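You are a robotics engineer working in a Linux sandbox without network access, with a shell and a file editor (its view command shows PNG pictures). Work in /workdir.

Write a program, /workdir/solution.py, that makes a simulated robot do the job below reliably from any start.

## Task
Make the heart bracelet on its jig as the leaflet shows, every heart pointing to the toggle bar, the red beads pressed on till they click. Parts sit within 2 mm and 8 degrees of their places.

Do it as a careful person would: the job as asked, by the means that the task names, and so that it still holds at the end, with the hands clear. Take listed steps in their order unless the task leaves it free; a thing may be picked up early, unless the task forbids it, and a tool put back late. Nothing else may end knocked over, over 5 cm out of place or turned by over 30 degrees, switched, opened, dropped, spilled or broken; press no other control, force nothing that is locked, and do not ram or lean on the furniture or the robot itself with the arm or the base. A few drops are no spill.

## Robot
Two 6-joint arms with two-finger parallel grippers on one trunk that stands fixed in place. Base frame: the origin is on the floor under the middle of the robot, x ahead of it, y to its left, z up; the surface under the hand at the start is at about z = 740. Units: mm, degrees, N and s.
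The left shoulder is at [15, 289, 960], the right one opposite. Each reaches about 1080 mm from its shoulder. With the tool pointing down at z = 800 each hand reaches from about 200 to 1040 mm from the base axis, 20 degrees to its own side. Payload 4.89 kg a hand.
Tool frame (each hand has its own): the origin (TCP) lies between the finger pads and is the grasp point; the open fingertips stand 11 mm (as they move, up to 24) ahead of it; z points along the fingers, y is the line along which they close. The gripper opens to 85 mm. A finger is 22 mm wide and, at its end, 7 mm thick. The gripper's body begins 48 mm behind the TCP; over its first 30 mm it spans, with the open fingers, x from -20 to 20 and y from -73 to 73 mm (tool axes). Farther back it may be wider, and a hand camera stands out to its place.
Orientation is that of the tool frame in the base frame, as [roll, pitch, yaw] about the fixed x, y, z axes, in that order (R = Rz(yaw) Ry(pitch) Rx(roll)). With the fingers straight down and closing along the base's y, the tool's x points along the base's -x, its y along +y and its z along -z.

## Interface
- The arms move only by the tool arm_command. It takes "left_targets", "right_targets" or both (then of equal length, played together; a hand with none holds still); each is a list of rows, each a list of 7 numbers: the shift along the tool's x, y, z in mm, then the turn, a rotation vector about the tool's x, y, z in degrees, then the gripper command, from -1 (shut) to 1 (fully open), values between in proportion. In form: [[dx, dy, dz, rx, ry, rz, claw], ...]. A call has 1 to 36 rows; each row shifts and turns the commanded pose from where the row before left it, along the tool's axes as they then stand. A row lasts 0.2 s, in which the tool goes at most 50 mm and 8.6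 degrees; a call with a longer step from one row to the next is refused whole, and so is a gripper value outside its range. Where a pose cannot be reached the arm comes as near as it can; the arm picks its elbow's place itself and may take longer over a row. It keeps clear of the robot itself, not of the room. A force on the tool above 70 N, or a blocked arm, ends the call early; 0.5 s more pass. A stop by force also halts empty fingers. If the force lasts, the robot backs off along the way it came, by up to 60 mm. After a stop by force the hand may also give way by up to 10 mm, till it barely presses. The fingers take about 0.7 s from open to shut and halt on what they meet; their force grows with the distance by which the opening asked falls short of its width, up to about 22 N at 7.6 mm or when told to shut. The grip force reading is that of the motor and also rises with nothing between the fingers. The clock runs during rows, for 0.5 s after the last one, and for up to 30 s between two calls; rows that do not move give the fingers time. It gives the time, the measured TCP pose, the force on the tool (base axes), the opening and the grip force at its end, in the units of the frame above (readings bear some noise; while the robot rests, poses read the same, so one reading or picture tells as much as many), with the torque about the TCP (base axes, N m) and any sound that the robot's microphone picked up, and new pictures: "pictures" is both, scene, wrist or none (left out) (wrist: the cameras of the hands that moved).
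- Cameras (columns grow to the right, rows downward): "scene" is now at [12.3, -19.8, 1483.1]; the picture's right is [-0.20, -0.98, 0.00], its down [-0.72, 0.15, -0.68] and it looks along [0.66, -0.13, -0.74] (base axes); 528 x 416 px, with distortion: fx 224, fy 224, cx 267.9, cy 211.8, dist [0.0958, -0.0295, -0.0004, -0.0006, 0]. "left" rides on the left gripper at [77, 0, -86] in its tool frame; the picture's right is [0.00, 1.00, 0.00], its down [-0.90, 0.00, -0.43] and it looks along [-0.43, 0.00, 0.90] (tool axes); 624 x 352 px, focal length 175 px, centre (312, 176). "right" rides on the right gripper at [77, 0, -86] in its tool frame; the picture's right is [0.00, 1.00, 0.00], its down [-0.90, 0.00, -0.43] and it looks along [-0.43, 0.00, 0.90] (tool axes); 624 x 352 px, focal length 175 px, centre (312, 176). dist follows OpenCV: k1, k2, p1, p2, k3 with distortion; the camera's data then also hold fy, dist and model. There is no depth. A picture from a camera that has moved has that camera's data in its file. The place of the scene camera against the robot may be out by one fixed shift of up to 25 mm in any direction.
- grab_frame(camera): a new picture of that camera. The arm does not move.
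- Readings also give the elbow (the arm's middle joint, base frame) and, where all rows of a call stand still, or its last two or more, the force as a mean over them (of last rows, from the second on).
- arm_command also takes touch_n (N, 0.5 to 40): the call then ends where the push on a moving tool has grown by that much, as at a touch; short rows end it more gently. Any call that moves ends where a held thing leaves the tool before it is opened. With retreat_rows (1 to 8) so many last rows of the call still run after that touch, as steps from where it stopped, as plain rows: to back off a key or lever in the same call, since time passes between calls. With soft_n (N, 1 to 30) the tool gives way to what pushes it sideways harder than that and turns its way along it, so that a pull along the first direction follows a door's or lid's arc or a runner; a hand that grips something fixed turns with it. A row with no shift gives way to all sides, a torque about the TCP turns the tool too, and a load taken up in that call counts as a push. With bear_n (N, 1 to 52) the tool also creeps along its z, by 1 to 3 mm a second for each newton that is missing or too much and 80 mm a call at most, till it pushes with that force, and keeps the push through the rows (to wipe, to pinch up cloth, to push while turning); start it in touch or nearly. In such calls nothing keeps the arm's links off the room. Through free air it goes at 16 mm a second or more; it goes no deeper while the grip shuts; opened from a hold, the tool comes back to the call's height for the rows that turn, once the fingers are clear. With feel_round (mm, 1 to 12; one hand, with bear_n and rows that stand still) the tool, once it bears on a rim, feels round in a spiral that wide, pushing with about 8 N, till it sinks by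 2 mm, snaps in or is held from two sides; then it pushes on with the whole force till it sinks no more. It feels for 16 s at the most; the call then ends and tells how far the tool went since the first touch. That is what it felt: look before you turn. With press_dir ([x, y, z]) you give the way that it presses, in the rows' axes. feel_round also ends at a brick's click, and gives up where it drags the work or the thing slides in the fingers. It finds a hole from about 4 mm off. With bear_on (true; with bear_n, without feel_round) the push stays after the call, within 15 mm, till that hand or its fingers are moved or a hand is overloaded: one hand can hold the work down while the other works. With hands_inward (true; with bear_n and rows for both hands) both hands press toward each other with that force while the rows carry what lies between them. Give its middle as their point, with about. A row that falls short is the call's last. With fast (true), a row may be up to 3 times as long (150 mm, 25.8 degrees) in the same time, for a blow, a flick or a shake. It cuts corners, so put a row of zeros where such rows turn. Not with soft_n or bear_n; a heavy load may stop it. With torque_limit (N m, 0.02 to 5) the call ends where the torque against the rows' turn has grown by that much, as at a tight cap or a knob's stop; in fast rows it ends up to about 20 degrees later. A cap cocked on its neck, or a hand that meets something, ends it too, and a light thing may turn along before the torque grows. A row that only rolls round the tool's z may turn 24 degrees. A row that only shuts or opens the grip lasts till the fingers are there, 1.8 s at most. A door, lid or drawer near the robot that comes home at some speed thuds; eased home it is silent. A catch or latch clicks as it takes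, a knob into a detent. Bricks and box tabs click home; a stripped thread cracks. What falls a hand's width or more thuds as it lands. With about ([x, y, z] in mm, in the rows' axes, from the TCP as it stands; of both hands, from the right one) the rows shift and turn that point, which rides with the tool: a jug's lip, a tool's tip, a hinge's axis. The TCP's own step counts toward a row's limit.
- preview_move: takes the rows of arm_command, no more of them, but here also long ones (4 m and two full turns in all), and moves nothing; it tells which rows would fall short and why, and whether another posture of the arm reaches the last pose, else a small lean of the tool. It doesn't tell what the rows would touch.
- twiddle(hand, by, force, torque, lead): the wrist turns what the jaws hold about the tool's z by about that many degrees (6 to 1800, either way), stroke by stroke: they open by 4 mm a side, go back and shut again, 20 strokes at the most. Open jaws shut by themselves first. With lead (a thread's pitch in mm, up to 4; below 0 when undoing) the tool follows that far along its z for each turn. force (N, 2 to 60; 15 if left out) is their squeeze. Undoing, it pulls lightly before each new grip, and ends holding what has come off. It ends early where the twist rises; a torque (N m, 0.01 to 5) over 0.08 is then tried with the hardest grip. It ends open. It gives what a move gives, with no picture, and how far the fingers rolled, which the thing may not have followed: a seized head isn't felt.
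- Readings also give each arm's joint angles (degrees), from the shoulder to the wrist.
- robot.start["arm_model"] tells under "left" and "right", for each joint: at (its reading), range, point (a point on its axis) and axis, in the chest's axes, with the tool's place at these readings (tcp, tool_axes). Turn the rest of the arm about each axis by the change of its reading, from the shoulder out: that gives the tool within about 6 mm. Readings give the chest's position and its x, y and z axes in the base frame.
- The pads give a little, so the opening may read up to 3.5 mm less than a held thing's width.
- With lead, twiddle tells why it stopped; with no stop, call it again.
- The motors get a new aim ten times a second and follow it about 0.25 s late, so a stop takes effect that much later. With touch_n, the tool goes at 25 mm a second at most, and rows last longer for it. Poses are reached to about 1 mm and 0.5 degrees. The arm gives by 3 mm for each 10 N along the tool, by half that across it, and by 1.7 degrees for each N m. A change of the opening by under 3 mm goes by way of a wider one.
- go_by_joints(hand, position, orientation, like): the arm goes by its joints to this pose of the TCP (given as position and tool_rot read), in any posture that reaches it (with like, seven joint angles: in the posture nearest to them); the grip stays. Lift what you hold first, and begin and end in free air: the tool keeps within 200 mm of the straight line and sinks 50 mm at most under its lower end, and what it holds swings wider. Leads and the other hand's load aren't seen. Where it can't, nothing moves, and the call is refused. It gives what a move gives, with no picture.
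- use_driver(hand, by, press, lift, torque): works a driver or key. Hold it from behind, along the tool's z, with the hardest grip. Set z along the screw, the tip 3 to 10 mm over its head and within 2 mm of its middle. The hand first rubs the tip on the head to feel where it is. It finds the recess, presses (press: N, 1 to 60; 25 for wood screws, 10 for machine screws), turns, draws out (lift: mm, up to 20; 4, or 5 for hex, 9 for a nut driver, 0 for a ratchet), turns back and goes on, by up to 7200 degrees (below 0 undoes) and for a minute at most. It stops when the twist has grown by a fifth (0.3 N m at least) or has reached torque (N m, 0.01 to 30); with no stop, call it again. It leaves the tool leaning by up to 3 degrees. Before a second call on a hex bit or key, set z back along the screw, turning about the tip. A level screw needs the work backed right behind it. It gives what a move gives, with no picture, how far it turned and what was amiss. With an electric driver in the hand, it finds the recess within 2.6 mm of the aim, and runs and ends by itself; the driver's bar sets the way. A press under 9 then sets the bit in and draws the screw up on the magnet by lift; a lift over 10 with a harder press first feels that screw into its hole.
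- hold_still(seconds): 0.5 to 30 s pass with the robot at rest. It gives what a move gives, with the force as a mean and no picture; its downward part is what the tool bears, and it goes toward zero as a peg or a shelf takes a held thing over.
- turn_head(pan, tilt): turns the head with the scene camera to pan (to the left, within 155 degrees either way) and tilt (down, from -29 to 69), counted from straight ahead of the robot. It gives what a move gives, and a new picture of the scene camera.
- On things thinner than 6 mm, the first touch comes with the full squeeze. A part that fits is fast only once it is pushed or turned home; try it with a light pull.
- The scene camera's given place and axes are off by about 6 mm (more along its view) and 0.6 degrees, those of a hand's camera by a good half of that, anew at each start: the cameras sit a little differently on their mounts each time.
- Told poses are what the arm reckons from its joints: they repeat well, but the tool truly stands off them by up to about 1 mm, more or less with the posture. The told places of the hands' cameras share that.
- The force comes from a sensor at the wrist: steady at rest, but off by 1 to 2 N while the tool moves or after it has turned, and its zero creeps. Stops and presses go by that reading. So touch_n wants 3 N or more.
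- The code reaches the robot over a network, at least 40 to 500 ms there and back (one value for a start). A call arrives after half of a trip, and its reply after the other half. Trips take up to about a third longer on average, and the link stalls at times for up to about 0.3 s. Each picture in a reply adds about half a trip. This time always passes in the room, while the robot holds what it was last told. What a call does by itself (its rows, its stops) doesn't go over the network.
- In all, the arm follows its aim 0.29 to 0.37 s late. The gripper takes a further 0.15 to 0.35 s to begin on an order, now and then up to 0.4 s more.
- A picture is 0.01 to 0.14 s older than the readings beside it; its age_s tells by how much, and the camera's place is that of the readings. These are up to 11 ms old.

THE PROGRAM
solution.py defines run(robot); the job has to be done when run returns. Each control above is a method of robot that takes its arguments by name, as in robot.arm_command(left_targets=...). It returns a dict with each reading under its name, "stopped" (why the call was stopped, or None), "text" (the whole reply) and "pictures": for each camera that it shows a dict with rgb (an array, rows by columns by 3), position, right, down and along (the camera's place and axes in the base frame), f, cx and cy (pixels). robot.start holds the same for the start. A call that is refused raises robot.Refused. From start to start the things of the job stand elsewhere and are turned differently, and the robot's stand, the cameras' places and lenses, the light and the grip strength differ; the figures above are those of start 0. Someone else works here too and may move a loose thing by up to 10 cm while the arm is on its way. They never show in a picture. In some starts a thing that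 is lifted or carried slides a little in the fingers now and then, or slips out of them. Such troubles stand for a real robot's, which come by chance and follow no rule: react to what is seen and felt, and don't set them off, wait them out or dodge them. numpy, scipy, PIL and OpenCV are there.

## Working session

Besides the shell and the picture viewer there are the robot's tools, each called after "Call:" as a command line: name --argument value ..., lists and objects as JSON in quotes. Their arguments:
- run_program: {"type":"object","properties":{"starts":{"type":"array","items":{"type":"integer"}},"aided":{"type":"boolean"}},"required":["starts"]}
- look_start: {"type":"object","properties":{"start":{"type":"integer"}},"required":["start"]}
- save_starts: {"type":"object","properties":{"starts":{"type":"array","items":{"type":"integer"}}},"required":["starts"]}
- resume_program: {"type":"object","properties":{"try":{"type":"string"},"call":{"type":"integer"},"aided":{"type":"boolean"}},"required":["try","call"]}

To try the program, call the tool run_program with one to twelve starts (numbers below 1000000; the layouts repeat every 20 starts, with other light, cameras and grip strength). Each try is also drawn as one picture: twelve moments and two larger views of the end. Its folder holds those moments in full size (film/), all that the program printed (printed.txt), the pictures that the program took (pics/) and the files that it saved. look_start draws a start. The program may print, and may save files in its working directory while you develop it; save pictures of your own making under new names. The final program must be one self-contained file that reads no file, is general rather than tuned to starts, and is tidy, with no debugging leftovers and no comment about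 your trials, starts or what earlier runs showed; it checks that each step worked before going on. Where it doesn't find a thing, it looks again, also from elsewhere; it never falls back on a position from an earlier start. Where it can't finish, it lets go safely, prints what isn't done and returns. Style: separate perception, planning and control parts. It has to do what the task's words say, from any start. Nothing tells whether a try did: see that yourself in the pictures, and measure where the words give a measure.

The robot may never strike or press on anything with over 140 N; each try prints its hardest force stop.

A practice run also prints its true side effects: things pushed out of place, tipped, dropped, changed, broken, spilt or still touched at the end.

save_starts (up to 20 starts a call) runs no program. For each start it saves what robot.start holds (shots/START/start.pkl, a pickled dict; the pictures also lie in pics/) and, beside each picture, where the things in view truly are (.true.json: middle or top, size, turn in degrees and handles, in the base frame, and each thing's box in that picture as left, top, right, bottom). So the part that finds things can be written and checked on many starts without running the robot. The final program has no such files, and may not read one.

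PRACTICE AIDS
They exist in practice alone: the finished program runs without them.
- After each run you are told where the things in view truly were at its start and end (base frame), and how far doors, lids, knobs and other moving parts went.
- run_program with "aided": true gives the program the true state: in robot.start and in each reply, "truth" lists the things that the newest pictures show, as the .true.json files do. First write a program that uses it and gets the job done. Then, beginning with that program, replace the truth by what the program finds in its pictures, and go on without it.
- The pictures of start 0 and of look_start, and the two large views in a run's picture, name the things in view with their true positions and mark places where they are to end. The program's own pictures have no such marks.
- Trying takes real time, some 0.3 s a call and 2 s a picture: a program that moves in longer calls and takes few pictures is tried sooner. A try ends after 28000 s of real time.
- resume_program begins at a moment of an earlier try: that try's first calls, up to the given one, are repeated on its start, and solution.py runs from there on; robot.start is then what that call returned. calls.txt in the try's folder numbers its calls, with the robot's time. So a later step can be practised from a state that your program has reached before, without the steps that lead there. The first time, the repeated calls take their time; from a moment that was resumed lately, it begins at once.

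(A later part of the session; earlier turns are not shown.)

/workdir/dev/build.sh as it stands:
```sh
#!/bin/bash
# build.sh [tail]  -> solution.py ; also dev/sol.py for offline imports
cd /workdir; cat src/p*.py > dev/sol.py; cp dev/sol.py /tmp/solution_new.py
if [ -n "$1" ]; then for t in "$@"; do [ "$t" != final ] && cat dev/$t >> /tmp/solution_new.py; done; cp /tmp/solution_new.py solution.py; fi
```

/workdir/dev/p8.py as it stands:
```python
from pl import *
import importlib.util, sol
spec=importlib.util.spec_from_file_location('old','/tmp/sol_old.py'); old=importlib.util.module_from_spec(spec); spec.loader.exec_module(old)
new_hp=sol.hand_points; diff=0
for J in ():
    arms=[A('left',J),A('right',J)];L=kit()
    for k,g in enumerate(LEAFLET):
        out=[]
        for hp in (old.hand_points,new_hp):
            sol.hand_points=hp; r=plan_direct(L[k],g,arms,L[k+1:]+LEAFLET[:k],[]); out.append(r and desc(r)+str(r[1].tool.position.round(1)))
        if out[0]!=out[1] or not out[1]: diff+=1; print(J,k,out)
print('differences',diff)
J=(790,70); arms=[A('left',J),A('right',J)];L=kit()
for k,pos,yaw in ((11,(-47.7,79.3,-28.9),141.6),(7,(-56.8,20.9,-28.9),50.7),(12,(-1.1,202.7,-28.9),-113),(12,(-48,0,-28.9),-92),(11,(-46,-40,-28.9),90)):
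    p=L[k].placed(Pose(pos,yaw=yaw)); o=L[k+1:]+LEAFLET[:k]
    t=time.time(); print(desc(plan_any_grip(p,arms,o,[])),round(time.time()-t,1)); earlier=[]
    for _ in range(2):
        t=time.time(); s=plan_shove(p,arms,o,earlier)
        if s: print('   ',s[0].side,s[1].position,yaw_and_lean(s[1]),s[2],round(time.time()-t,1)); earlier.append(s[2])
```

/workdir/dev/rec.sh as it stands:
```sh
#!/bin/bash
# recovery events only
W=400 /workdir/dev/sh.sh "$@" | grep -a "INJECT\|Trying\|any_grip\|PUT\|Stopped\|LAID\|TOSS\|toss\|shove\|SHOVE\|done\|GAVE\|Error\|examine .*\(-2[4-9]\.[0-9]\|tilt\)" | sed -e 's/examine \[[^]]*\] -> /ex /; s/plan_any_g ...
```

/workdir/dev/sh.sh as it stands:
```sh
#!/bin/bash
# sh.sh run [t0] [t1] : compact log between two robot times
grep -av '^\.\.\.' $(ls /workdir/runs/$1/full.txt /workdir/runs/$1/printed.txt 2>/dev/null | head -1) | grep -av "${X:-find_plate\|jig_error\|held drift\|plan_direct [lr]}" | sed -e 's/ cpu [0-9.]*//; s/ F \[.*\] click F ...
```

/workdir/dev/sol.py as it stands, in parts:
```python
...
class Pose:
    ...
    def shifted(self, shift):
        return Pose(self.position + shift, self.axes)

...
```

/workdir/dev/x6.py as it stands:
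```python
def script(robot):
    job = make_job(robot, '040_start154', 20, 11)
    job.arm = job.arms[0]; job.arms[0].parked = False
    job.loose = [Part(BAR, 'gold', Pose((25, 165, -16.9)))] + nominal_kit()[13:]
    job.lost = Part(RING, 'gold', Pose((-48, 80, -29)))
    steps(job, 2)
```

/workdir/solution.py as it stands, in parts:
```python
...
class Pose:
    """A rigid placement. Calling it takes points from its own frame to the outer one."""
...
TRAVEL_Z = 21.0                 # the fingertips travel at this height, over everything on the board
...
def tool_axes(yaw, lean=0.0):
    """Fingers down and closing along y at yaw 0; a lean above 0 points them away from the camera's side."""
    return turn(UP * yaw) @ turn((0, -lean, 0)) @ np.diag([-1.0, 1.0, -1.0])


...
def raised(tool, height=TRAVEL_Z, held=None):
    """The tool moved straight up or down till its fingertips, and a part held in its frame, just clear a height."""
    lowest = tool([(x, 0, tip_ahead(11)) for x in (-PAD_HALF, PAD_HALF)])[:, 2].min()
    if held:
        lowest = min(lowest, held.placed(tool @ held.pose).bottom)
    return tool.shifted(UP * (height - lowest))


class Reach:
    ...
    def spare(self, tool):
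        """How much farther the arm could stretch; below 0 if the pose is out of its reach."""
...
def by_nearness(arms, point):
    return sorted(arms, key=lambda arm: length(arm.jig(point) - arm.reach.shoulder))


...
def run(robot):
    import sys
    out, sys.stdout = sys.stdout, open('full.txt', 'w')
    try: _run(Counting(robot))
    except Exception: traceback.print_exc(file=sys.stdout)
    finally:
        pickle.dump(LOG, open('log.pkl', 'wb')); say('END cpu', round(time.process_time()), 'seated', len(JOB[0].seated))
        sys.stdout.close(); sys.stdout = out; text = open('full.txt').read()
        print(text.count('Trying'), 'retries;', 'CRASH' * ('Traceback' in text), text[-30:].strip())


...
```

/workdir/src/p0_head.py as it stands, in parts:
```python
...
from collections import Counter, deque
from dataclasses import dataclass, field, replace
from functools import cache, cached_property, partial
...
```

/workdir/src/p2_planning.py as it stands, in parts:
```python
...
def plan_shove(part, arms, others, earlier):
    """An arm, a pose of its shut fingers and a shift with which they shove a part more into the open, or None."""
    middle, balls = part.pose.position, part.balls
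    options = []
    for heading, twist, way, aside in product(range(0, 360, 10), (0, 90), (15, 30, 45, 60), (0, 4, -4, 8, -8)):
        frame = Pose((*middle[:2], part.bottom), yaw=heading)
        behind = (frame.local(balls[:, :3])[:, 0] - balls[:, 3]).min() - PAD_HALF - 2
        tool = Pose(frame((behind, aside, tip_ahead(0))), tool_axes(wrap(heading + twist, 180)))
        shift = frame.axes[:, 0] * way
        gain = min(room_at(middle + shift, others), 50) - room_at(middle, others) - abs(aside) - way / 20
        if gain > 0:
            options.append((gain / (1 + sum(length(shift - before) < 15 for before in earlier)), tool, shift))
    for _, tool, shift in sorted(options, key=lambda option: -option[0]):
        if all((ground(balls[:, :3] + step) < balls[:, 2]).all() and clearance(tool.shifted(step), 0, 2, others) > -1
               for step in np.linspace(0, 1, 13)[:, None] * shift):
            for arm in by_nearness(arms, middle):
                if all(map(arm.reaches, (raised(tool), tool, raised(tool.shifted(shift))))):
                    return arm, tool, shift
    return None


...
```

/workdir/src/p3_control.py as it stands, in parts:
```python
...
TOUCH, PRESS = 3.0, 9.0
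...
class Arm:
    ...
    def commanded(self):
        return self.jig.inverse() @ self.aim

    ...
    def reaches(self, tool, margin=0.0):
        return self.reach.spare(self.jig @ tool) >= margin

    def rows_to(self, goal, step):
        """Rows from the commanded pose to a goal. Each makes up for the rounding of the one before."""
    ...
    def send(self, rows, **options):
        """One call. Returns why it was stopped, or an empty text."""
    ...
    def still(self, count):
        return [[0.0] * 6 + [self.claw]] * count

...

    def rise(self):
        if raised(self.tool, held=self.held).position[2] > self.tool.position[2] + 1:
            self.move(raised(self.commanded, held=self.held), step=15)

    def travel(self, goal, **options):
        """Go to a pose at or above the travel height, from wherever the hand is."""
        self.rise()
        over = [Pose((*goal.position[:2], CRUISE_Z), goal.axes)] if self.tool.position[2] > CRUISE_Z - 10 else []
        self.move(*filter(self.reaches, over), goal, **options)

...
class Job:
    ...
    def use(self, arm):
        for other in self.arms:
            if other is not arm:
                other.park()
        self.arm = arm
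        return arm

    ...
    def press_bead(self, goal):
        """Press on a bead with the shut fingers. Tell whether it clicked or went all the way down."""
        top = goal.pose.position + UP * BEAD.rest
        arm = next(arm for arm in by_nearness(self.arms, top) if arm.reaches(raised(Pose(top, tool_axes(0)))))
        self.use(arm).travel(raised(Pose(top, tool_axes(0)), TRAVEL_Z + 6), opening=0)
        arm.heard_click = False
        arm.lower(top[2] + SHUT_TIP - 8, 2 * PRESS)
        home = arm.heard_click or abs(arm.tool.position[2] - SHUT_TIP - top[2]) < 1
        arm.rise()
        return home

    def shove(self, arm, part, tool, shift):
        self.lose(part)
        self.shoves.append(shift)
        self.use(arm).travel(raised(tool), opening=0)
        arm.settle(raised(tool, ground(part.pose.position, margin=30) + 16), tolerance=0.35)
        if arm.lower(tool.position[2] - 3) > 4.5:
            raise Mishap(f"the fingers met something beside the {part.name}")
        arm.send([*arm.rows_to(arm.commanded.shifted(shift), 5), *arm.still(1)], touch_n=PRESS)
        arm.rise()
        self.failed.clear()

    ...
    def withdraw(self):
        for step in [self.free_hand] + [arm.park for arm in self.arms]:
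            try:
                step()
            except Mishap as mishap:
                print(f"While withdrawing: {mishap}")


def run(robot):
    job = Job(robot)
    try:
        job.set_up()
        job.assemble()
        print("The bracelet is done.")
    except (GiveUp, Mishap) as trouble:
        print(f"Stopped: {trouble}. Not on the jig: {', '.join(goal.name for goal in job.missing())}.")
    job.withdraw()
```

```bash
cd /workdir; python - <<'EOF'
p='src/p2_planning.py'; s=open(p).read()
def rep(a,b):
    global s
    assert s.count(a)==1,(s.count(a),a); s=s.replace(a,b)
rep("(15, 30, 45, 60), (0, 4, -4, 8, -8)):","(15, 30, 45, 60), range(-12, 13, 3)):")
rep("- abs(aside) - way / 20","- aside ** 2 / 25 - way / 20")
open(p,'w').write(s)
EOF
dev/build.sh tail_log.py xj.py x6.py; cd dev; python p8.py
```

```text
differences 0
None 4.0
    left [-51.89 102.86  -6.26] [-20.   0.] [-20.52 -56.38   0.  ] 1.7
    left [-51.89 102.86  -6.26] [-20.   0.] [-20.52 -56.38   0.  ] 1.8
None 4.1
    left [-54.61  -6.89  -6.26] [-60.   0.] [-30.    51.96   0.  ] 1.3
    left [-51.23  53.76  -6.26] [-20.   0.] [-20.52 -56.38   0.  ] 1.4
left yl [-113.   46.] w24.0 o33.0 bite 2.0 ov -0.4 sk 0.00 floor True 4.5
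    left [-23.85 215.84  -6.46] [-30.   0.] [12.99 -7.5   0.  ] 1.0
    left [ 19.48 190.82  -6.46] [-30.   0.] [-38.97  22.5    0.  ] 1.0
None 6.1
    left [-49.65 -25.21  -6.46] [10.  0.] [-10.42  59.09   0.  ] 2.5
    left [-49.29  27.25  -6.46] [-10.   0.] [-10.42 -59.09   0.  ] 2.4
None 4.2
    left [-50.34 -67.2   -6.26] [10.  0.] [-10.42  59.09   0.  ] 2.5
    left [-50.25 -12.29  -6.26] [-10.   0.] [-10.42 -59.09   0.  ] 2.5
```

Call:
resume_program --try "040_start154" --call 383 --aided true

```text
start 154: the program ran to its end; ended at 775 s after 0 calls; force stops 0; side effects: none; picture: runs/043_start154/film.png
truly, at the start (base frame, mm): gold heart link middle [815.0, 355.0, 762.0], turned -180.0 degrees; copper heart link middle [815.0, 295.0, 762.0], turned -180.0 degrees; silver heart link middle [815.0, 235.0, 762.0], turned -180.0 degrees; copper heart link middle [735.0, 325.0, 762.0], turned -180.0 degrees; gold heart link middle [735.0, 265.0, 762.0], turned -180.0 degrees; toggle bar middle [737.0, 205.0, 762.0], turned -180.0 degrees; toggle ring middle [735.0, 385.0, 762.0], turned 180.0 degrees; cap bead middle [815.0, -162.0, 766.0], turned -90.0 degrees; cap bead middle [815.0, -198.0, 766.0], turned -90.0 degrees; cap bead middle [815.0, -234.0, 766.0], turned -90.0 degrees; cap bead middle [815.0, -270.0, 766.0], turned -90.0 degrees; bracelet jig middle [790.0, 70.0, 765.0], turned -90.0 degrees; work board middle [800.0, 70.0, 750.0], turned -90.0 degrees
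truly, at the end (base frame, mm): link stud middle [790.0, 150.0, 783.0], turned -90.0 degrees; link stud middle [790.0, 118.0, 783.0], turned -90.0 degrees; link stud middle [790.0, 86.0, 783.0], turned -90.0 degrees; link stud middle [790.0, 54.0, 783.0], turned -90.0 degrees; link stud middle [790.0, 22.0, 783.0], turned -89.0 degrees; link stud middle [790.0, -10.0, 783.0], turned -89.0 degrees; gold heart link middle [790.0, 134.0, 780.0], turned -89.0 degrees; copper heart link middle [791.0, 102.0, 782.0], turned -90.0 degrees; silver heart link middle [790.0, 70.0, 780.0], turned -90.0 degrees; copper heart link middle [790.0, 38.0, 782.0], turned -90.0 degrees; gold heart link middle [790.0, 6.0, 780.0], turned -90.0 degrees; toggle bar middle [815.0, 236.0, 762.0], turned -180.0 degrees; toggle ring middle [742.0, 150.0, 750.0], turned -38.0 degrees; cap bead middle [815.0, -90.0, 766.0], turned -90.0 degrees; cap bead middle [815.0, -126.0, 766.0], turned -90.0 degrees; cap bead middle [815.0, -162.0, 766.0], turned -90.0 degrees
0 retries; CRASH c=0 l v-1 END cpu 0 seated 0
```

```bash
cd /workdir; W=190 dev/rec.sh 043_start154 | sed 's/gold toggle //; s/ floor.*//' | head -50
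```

```text
IndexError: list index out of range
```

```bash
cd /workdir; sed -i "s/make_job(robot, '040_start154', 20, 11)/make_job(robot, '035_start154', 86, 11)/" dev/x6.py; dev/build.sh tail_log.py xj.py x6.py; tail -7 solution.py
```

```text
        if not steps(job, 1): break
def script(robot):
    job = make_job(robot, '035_start154', 86, 11)
    job.arm = job.arms[0]; job.arms[0].parked = False
    job.loose = [Part(BAR, 'gold', Pose((25, 165, -16.9)))] + nominal_kit()[13:]
    job.lost = Part(RING, 'gold', Pose((-48, 80, -29)))
    steps(job, 2)
```

Call:
resume_program --try "040_start154" --call 383 --aided true

```text
start 154: the program ran to its end; ended at 1228 s after 193 calls; force stops 0; side effects: none; picture: runs/044_start154/film.png
truly, at the start (base frame, mm): gold heart link middle [815.0, 355.0, 762.0], turned -180.0 degrees; copper heart link middle [815.0, 295.0, 762.0], turned -180.0 degrees; silver heart link middle [815.0, 235.0, 762.0], turned -180.0 degrees; copper heart link middle [735.0, 325.0, 762.0], turned -180.0 degrees; gold heart link middle [735.0, 265.0, 762.0], turned -180.0 degrees; toggle bar middle [737.0, 205.0, 762.0], turned -180.0 degrees; toggle ring middle [735.0, 385.0, 762.0], turned 180.0 degrees; cap bead middle [815.0, -162.0, 766.0], turned -90.0 degrees; cap bead middle [815.0, -198.0, 766.0], turned -90.0 degrees; cap bead middle [815.0, -234.0, 766.0], turned -90.0 degrees; cap bead middle [815.0, -270.0, 766.0], turned -90.0 degrees; bracelet jig middle [790.0, 70.0, 765.0], turned -90.0 degrees; work board middle [800.0, 70.0, 750.0], turned -90.0 degrees
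truly, at the end (base frame, mm): link stud middle [790.0, 150.0, 783.0], turned -90.0 degrees; link stud middle [790.0, 118.0, 783.0], turned -90.0 degrees; link stud middle [790.0, 86.0, 783.0], turned -90.0 degrees; link stud middle [790.0, 54.0, 783.0], turned -90.0 degrees; link stud middle [790.0, 22.0, 783.0], turned -89.0 degrees; link stud middle [790.0, -10.0, 783.0], turned -89.0 degrees; gold heart link middle [790.0, 134.0, 780.0], turned -89.0 degrees; copper heart link middle [791.0, 102.0, 782.0], turned -90.0 degrees; silver heart link middle [790.0, 70.0, 780.0], turned -90.0 degrees; copper heart link middle [790.0, 38.0, 782.0], turned -90.0 degrees; gold heart link middle [790.0, 6.0, 780.0], turned -90.0 degrees; toggle bar middle [790.0, -17.0, 782.0], turned -90.0 degrees; toggle ring middle [790.0, 159.0, 782.0], turned 90.0 degrees; cap bead middle [815.0, -90.0, 766.0], turned -90.0 degrees; cap bead middle [815.0, -126.0, 766.0], turned -90.0 degrees; cap bead middle [815.0, -162.0, 766.0], turned -90.0 degrees
0 retries;  93 r v52 END cpu 98 seated 13
```

```bash
cd /workdir; W=190 dev/rec.sh 044_start154 | sed 's/gold toggle //; s/ floor.*//' | head -50
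```

```text
t=784 l ex [ring -47.7,79.3,-28.9 yaw 142.1 s0.87] truth [-48.1 81.1 -30.2] yaw -38.0
t=784 l any None
t=806 l SHOVE [ring -47.7,79.3,-28.9 yaw 142.1 s0.87] [-51.87 102.93 -6.26] [-20.52 -56.38 0. ] [-72.49 46.06 44.53] None
t=813 l ex [ring -47.9,78.3,-28.9 yaw 143.6 s0.87] truth [-48.1 80.1 -30.2] yaw -36.0
t=813 l any None
t=834 l SHOVE [ring -47.9,78.3,-28.9 yaw 143.6 s0.87] [-52.07 102.03 -6.26] [-20.52 -56.38 0. ] [-72.59 45.56 44.53] None
t=842 l ex [ring -48.3,77.7,-28.9 yaw 144.2 s0.86] truth [-48.1 79.1 -30.2] yaw -35.0
t=842 l any None
t=862 l SHOVE [ring -48.3,77.7,-28.9 yaw 144.2 s0.86] [-50.43 100.04 -6.26] [ -7.81 -44.32 0. ] [-57.69 55.26 44.74] None
t=869 l ex [ring -49.4,76.3,-28.9 yaw 152.7 s0.87] truth [-49.1 77.1 -30.2] yaw -27.0
t=869 l any None
t=890 l SHOVE [ring -49.4,76.3,-28.9 yaw 152.7 s0.87] [-53.37 100.58 -6.26] [-20.52 -56.38 0. ] [-57.69 86.96 42.66] None
t=898 l ex [ring -49.4,75.3,-28.9 yaw 152.2 s0.85] truth [-49.1 76.1 -30.2] yaw -27.0
t=898 l any None
t=918 l SHOVE [ring -49.4,75.3,-28.9 yaw 152.2 s0.85] [-53.32 99.52 -6.26] [-20.52 -56.38 0. ] [-73.89 43.06 44.73] None
t=926 l ex [ring -49.2,73.0,-28.9 yaw 151.9 s0.86] truth [-49.1 74.1 -30.2] yaw -28.0
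t=926 l any None
t=944 l SHOVE [ring -49.2,73.0,-28.9 yaw 151.9 s0.86] [-51.54 94.46 -6.26] [ -7.81 -44.32 0. ] [-52.59 86.66 45.06] None
t=951 l ex [ring -49.2,72.0,-28.9 yaw 152.0 s0.86] truth [-49.1 73.1 -30.2] yaw -28.0
t=951 l any None
t=971 l SHOVE [ring -49.2,72.0,-28.9 yaw 152.0 s0.86] [-53.12 96.24 -6.26] [-20.52 -56.38 0. ] [-73.59 39.66 45.03] None
t=978 l ex [ring -49.5,71.3,-28.9 yaw 151.8 s0.87] truth [-49.1 72.1 -30.2] yaw -28.0
t=978 l any None
t=999 l SHOVE [ring -49.5,71.3,-28.9 yaw 151.8 s0.87] [-53.47 95.54 -6.26] [-20.52 -56.38 0. ] [-73.89 38.96 44.83] None
t=1007 l ex [ring -49.6,70.9,-28.9 yaw 152.2 s0.86] truth [-49.1 72.1 -30.2] yaw -27.0
t=1007 l any None
t=1036 l SHOVE [ring -49.6,70.9,-28.9 yaw 152.2 s0.86] [-51.92 92.33 -6.26] [ -7.81 -44.32 0. ] [-59.79 48.16 45.24] None
t=1042 l ex [ring -49.7,69.9,-28.9 yaw 152.4 s0.88] truth [-50.1 71.1 -30.2] yaw -27.0
t=1042 l any None
t=1064 l SHOVE [ring -49.7,69.9,-28.9 yaw 152.4 s0.88] [-53.59 94.21 -6.26] [-20.52 -56.38 0. ] [-74.19 37.86 45.23] None
t=1072 l ex [ring -52.5,48.7,-28.9 yaw -147.5 s0.88] truth [-52.1 50.1 -30.3] yaw 32.0
t=1072 l any None
t=1095 l SHOVE [ring -52.5,48.7,-28.9 yaw -147.5 s0.88] [-53.69 25.79 -6.26] [-15.39 42.29 0. ] [-67.99 63.86 44.45] None
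t=1104 l ex [ring -58.4,69.2,-28.9 yaw 152.2 s0.85] truth [-58.1 70.1 -30.2] yaw -28.0
t=1104 l any left [-62.42 68.99 -5.49] [-13. 46.] w18.0 o27.0 bite 1.9 ov -0.5
t=1131 l PUT DOWN [ring -54.7,194.8,-16.9 yaw 179.8 s0.85] [15. 46.]
```

```bash
cd /workdir; grep -n "touch_n=PRESS" src/p3_control.py; python - <<'EOF'
p='src/p3_control.py'; s=open(p).read()
a='''        arm.send([*arm.rows_to(arm.commanded.shifted(shift), 5), *arm.still(1)], touch_n=PRESS)
'''
assert s.count(a)==1
s=s.replace(a,'''        arm.wipe(shift)
''')
a='''    def rise(self):
'''
s=s.replace(a,'''    def wipe(self, shift):
        """Slide the fingertips along the ground, bearing on it lightly so that they don't ride over a flat part."""
        self.send([*self.still(4), *self.rows_to(self.commanded.shifted(shift), 3), *self.still(1)], bear_n=2 * TOUCH)
        self.aim = self.measured

'''+a)
open(p,'w').write(s)
EOF
sed -i 's/    steps(job, 2)/    mend(job, LEAFLET[11], 6)/' dev/x6.py; dev/build.sh tail_log.py xj.py x4.py x6.py
```

```text
488:        arm.send([*arm.rows_to(arm.commanded.shifted(shift), 5), *arm.still(1)], touch_n=PRESS)
```

Call:
resume_program --try "040_start154" --call 383 --aided true

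```text
start 154: the program ran to its end; ended at 949 s after 70 calls; force stops 0; side effects: none; picture: runs/045_start154/film.png
truly, at the start (base frame, mm): gold heart link middle [815.0, 355.0, 762.0], turned -180.0 degrees; copper heart link middle [815.0, 295.0, 762.0], turned -180.0 degrees; silver heart link middle [815.0, 235.0, 762.0], turned -180.0 degrees; copper heart link middle [735.0, 325.0, 762.0], turned -180.0 degrees; gold heart link middle [735.0, 265.0, 762.0], turned -180.0 degrees; toggle bar middle [737.0, 205.0, 762.0], turned -180.0 degrees; toggle ring middle [735.0, 385.0, 762.0], turned 180.0 degrees; cap bead middle [815.0, -162.0, 766.0], turned -90.0 degrees; cap bead middle [815.0, -198.0, 766.0], turned -90.0 degrees; cap bead middle [815.0, -234.0, 766.0], turned -90.0 degrees; cap bead middle [815.0, -270.0, 766.0], turned -90.0 degrees; bracelet jig middle [790.0, 70.0, 765.0], turned -90.0 degrees; work board middle [800.0, 70.0, 750.0], turned -90.0 degrees
truly, at the end (base frame, mm): link stud middle [790.0, 150.0, 783.0], turned -90.0 degrees; link stud middle [790.0, 118.0, 783.0], turned -90.0 degrees; link stud middle [790.0, 86.0, 783.0], turned -90.0 degrees; link stud middle [790.0, 54.0, 783.0], turned -90.0 degrees; link stud middle [790.0, 22.0, 783.0], turned -89.0 degrees; link stud middle [790.0, -10.0, 783.0], turned -89.0 degrees; gold heart link middle [790.0, 134.0, 780.0], turned -89.0 degrees; copper heart link middle [791.0, 102.0, 782.0], turned -90.0 degrees; silver heart link middle [790.0, 70.0, 780.0], turned -90.0 degrees; copper heart link middle [790.0, 38.0, 782.0], turned -90.0 degrees; gold heart link middle [790.0, 6.0, 780.0], turned -90.0 degrees; toggle bar middle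 [815.0, 236.0, 762.0], turned -180.0 degrees; toggle ring middle [733.0, 265.0, 762.0], turned 3.0 degrees; cap bead middle [815.0, -90.0, 766.0], turned -90.0 degrees; bracelet jig middle [790.0, 70.0, 765.0], turned -90.0 degrees; work board middle [800.0, 70.0, 750.0], turned -90.0 degrees
0 retries;  70 l v17 END cpu 40 seated 11
```

```bash
cd /workdir; W=190 dev/rec.sh 045_start154 | sed 's/gold toggle //; s/ floor.*//' | head -50
```

```text
t=784 l ex [ring -47.6,79.2,-28.9 yaw 141.5 s0.86] truth [-48.1 81.1 -30.2] yaw -38.0
t=784 l any None
t=810 l SHOVE [ring -47.6,79.2,-28.9 yaw 141.5 s0.86] [-51.78 102.78 -6.26] [-20.52 -56.38 0. ] [-72.49 46.26 42.23] None
t=818 l ex [ring -47.8,79.0,-28.9 yaw 144.9 s0.85] truth [-48.1 80.1 -30.2] yaw -35.0
t=818 l any None
t=840 l SHOVE [ring -47.8,79.0,-28.9 yaw 144.9 s0.85] [-51.89 102.74 -6.26] [-20.52 -56.38 0. ] [-71.49 45.96 42.83] None
t=848 l ex [ring -49.4,70.1,-28.9 yaw 152.7 s0.87] truth [-49.1 71.1 -30.2] yaw -27.0
t=848 l any None
t=872 l SHOVE [ring -49.4,70.1,-28.9 yaw 152.7 s0.87] [-51.74 91.63 -6.26] [ -7.81 -44.32 0. ] [-59.59 47.06 42.93] None
t=880 l ex [ring -52.2,56.0,-28.9 yaw 149.0 s0.87] truth [-52.1 57.1 -30.3] yaw -31.0
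t=880 l any None
t=904 l SHOVE [ring -52.2,56.0,-28.9 yaw 149.0 s0.87] [-52.07 29.22 -6.26] [-15.39 42.29 0. ] [-67.69 71.66 41.35] None
t=912 l ex [ring -60.7,81.4,-28.9 yaw 157.6 s0.88] truth [-61.1 83.1 -30.2] yaw -23.0
t=912 l any left [-64.2 82.85 -5.49] [-22. 46.] w18.0 o27.0 bite 2.0 ov -0.4
t=940 l PUT DOWN [ring -55.4,195.0,-17.5 yaw -179.7 s0.88] [ 0. 46.]
t=948 l done: grippable
```

```bash
cd /workdir; python - <<'EOF'
p='src/p3_control.py'; s=open(p).read()
def rep(a,b):
    global s
    assert s.count(a)==1,(s.count(a),a); s=s.replace(a,b)
rep('''        arm = next(arm for arm in by_nearness(self.arms, top) if arm.reaches(raised(Pose(top, tool_axes(0)))))
        self.use(arm).travel(raised(Pose(top, tool_axes(0)), TRAVEL_Z + 6), opening=0)
''','''        above = raised(Pose(top, tool_axes(0)), TRAVEL_Z + 6)
        arm = self.use(max(self.arms, key=lambda arm: arm.reach.spare(arm.jig @ above)))
        arm.travel(above, opening=0)
''')
rep('''    job.withdraw()''','''    finally:
        job.withdraw()''')
open(p,'w').write(s)
EOF
dev/build.sh final; python - <<'EOF'
import ast,re,collections
src=open('/workdir/solution.py').read(); t=ast.parse(src)
names=set()
for n in ast.walk(t):
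    if isinstance(n,(ast.FunctionDef,ast.ClassDef)): names.add(n.name)
    elif isinstance(n,ast.alias): names.add(n.asname or n.name)
    elif isinstance(n,ast.Name) and isinstance(n.ctx,ast.Store): names.add(n.id)
    elif isinstance(n,ast.Attribute) and isinstance(n.ctx,ast.Store): names.add(n.attr)
print('used once:',[n for n in sorted(names) if len(re.findall(r'\b'+re.escape(n)+r'\b',src))<2])
print('long:',[i+1 for i,l in enumerate(src.split('\n')) if len(l)>120], len(src.split('\n')))
print(re.findall(r'.*(?:open\(|truth|pickle|import os|debug|TODO|trial).*',src))
EOF
sed -n 130,160p src/p1_perception.py; tail -22 solution.py
```

```text
used once: ['__call__', '__matmul__', 'field', 'run']
long: [] 1675
[]
    """The rectangle that stands out most from a rim round it: its pose and the contrast, up to 1."""
    best = (None, 0.0)
    for angle in angles:
        beyond = (np.abs(square_grid(length(half) + 1.5 * rim, step, angle)) - half).max(-1)
        inner, outer = beyond <= 0, (beyond > 0) & (beyond <= rim)
        kernel = (inner / inner.sum() - outer / outer.sum()).astype(np.float32)
        contrast = cv2.filter2D(image, -1, kernel, borderType=cv2.BORDER_CONSTANT)
        if contrast.max() > best[1]:
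            best = Pose(points[np.unravel_index(contrast.argmax(), contrast.shape)], yaw=angle), contrast.max()
    return best


def find_board(view):
    """The jig's rough pose from the blue board in the head camera's picture, or None."""
    blue = cv2.blur(view.logs[..., 2] - view.logs[..., 1], (3, 3))
    blue = np.clip((blue - np.median(blue) - 0.1) / 0.1, 0, 1)
    table = Pose((650, 0, TABLE_HEIGHT + BOARD_Z - TABLE_Z))
    image, points = view.from_above(blue, table, (550, 1000), 10)
    board, contrast = find_rectangle(image, points, BOARD_HALF, 50, 10, range(-90, 90, 5))
    return board @ Pose((*-BOARD_MIDDLE, -BOARD_Z)) if contrast > 0.3 else None


def find_plate(view, near):
    """The jig's pose from its metal plate on the blue board, seen from well above, or None."""
    image, points = view.from_above(view.blue, near @ Pose(UP * PLATE_Z), (200, 300), 2)
    image = np.where(view.shows(points), 0.5 - image, 0).astype(np.float32)
    plate, contrast = find_rectangle(image, points, PLATE_HALF, 14, 2, near.yaw + np.arange(-40, 41, 2))
    return fit_plate(view, plate @ Pose(-UP * PLATE_Z), search=12) if contrast > 0.55 else None


def fit_plate(view, jig, search=4.0):

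    def missing(self):
        return [goal for goal in LEAFLET if goal not in self.seated]

    def withdraw(self):
        for step in [self.free_hand] + [arm.park for arm in self.arms]:
            try:
                step()
            except Mishap as mishap:
                print(f"While withdrawing: {mishap}")


def run(robot):
    job = Job(robot)
    try:
        job.set_up()
        job.assemble()
        print("The bracelet is done.")
    except (GiveUp, Mishap) as trouble:
        print(f"Stopped: {trouble}. Not on the jig: {', '.join(goal.name for goal in job.missing())}.")
    finally:
        job.withdraw()
```

```bash
cd /workdir; sed -i 's/from dataclasses import dataclass, field, replace/from dataclasses import dataclass, replace/' src/p0_head.py; dev/build.sh final; python -c "import solution" && cp solution.py dev/final_046.py; rm -rf __pycache__
```

```text
(no output)
```

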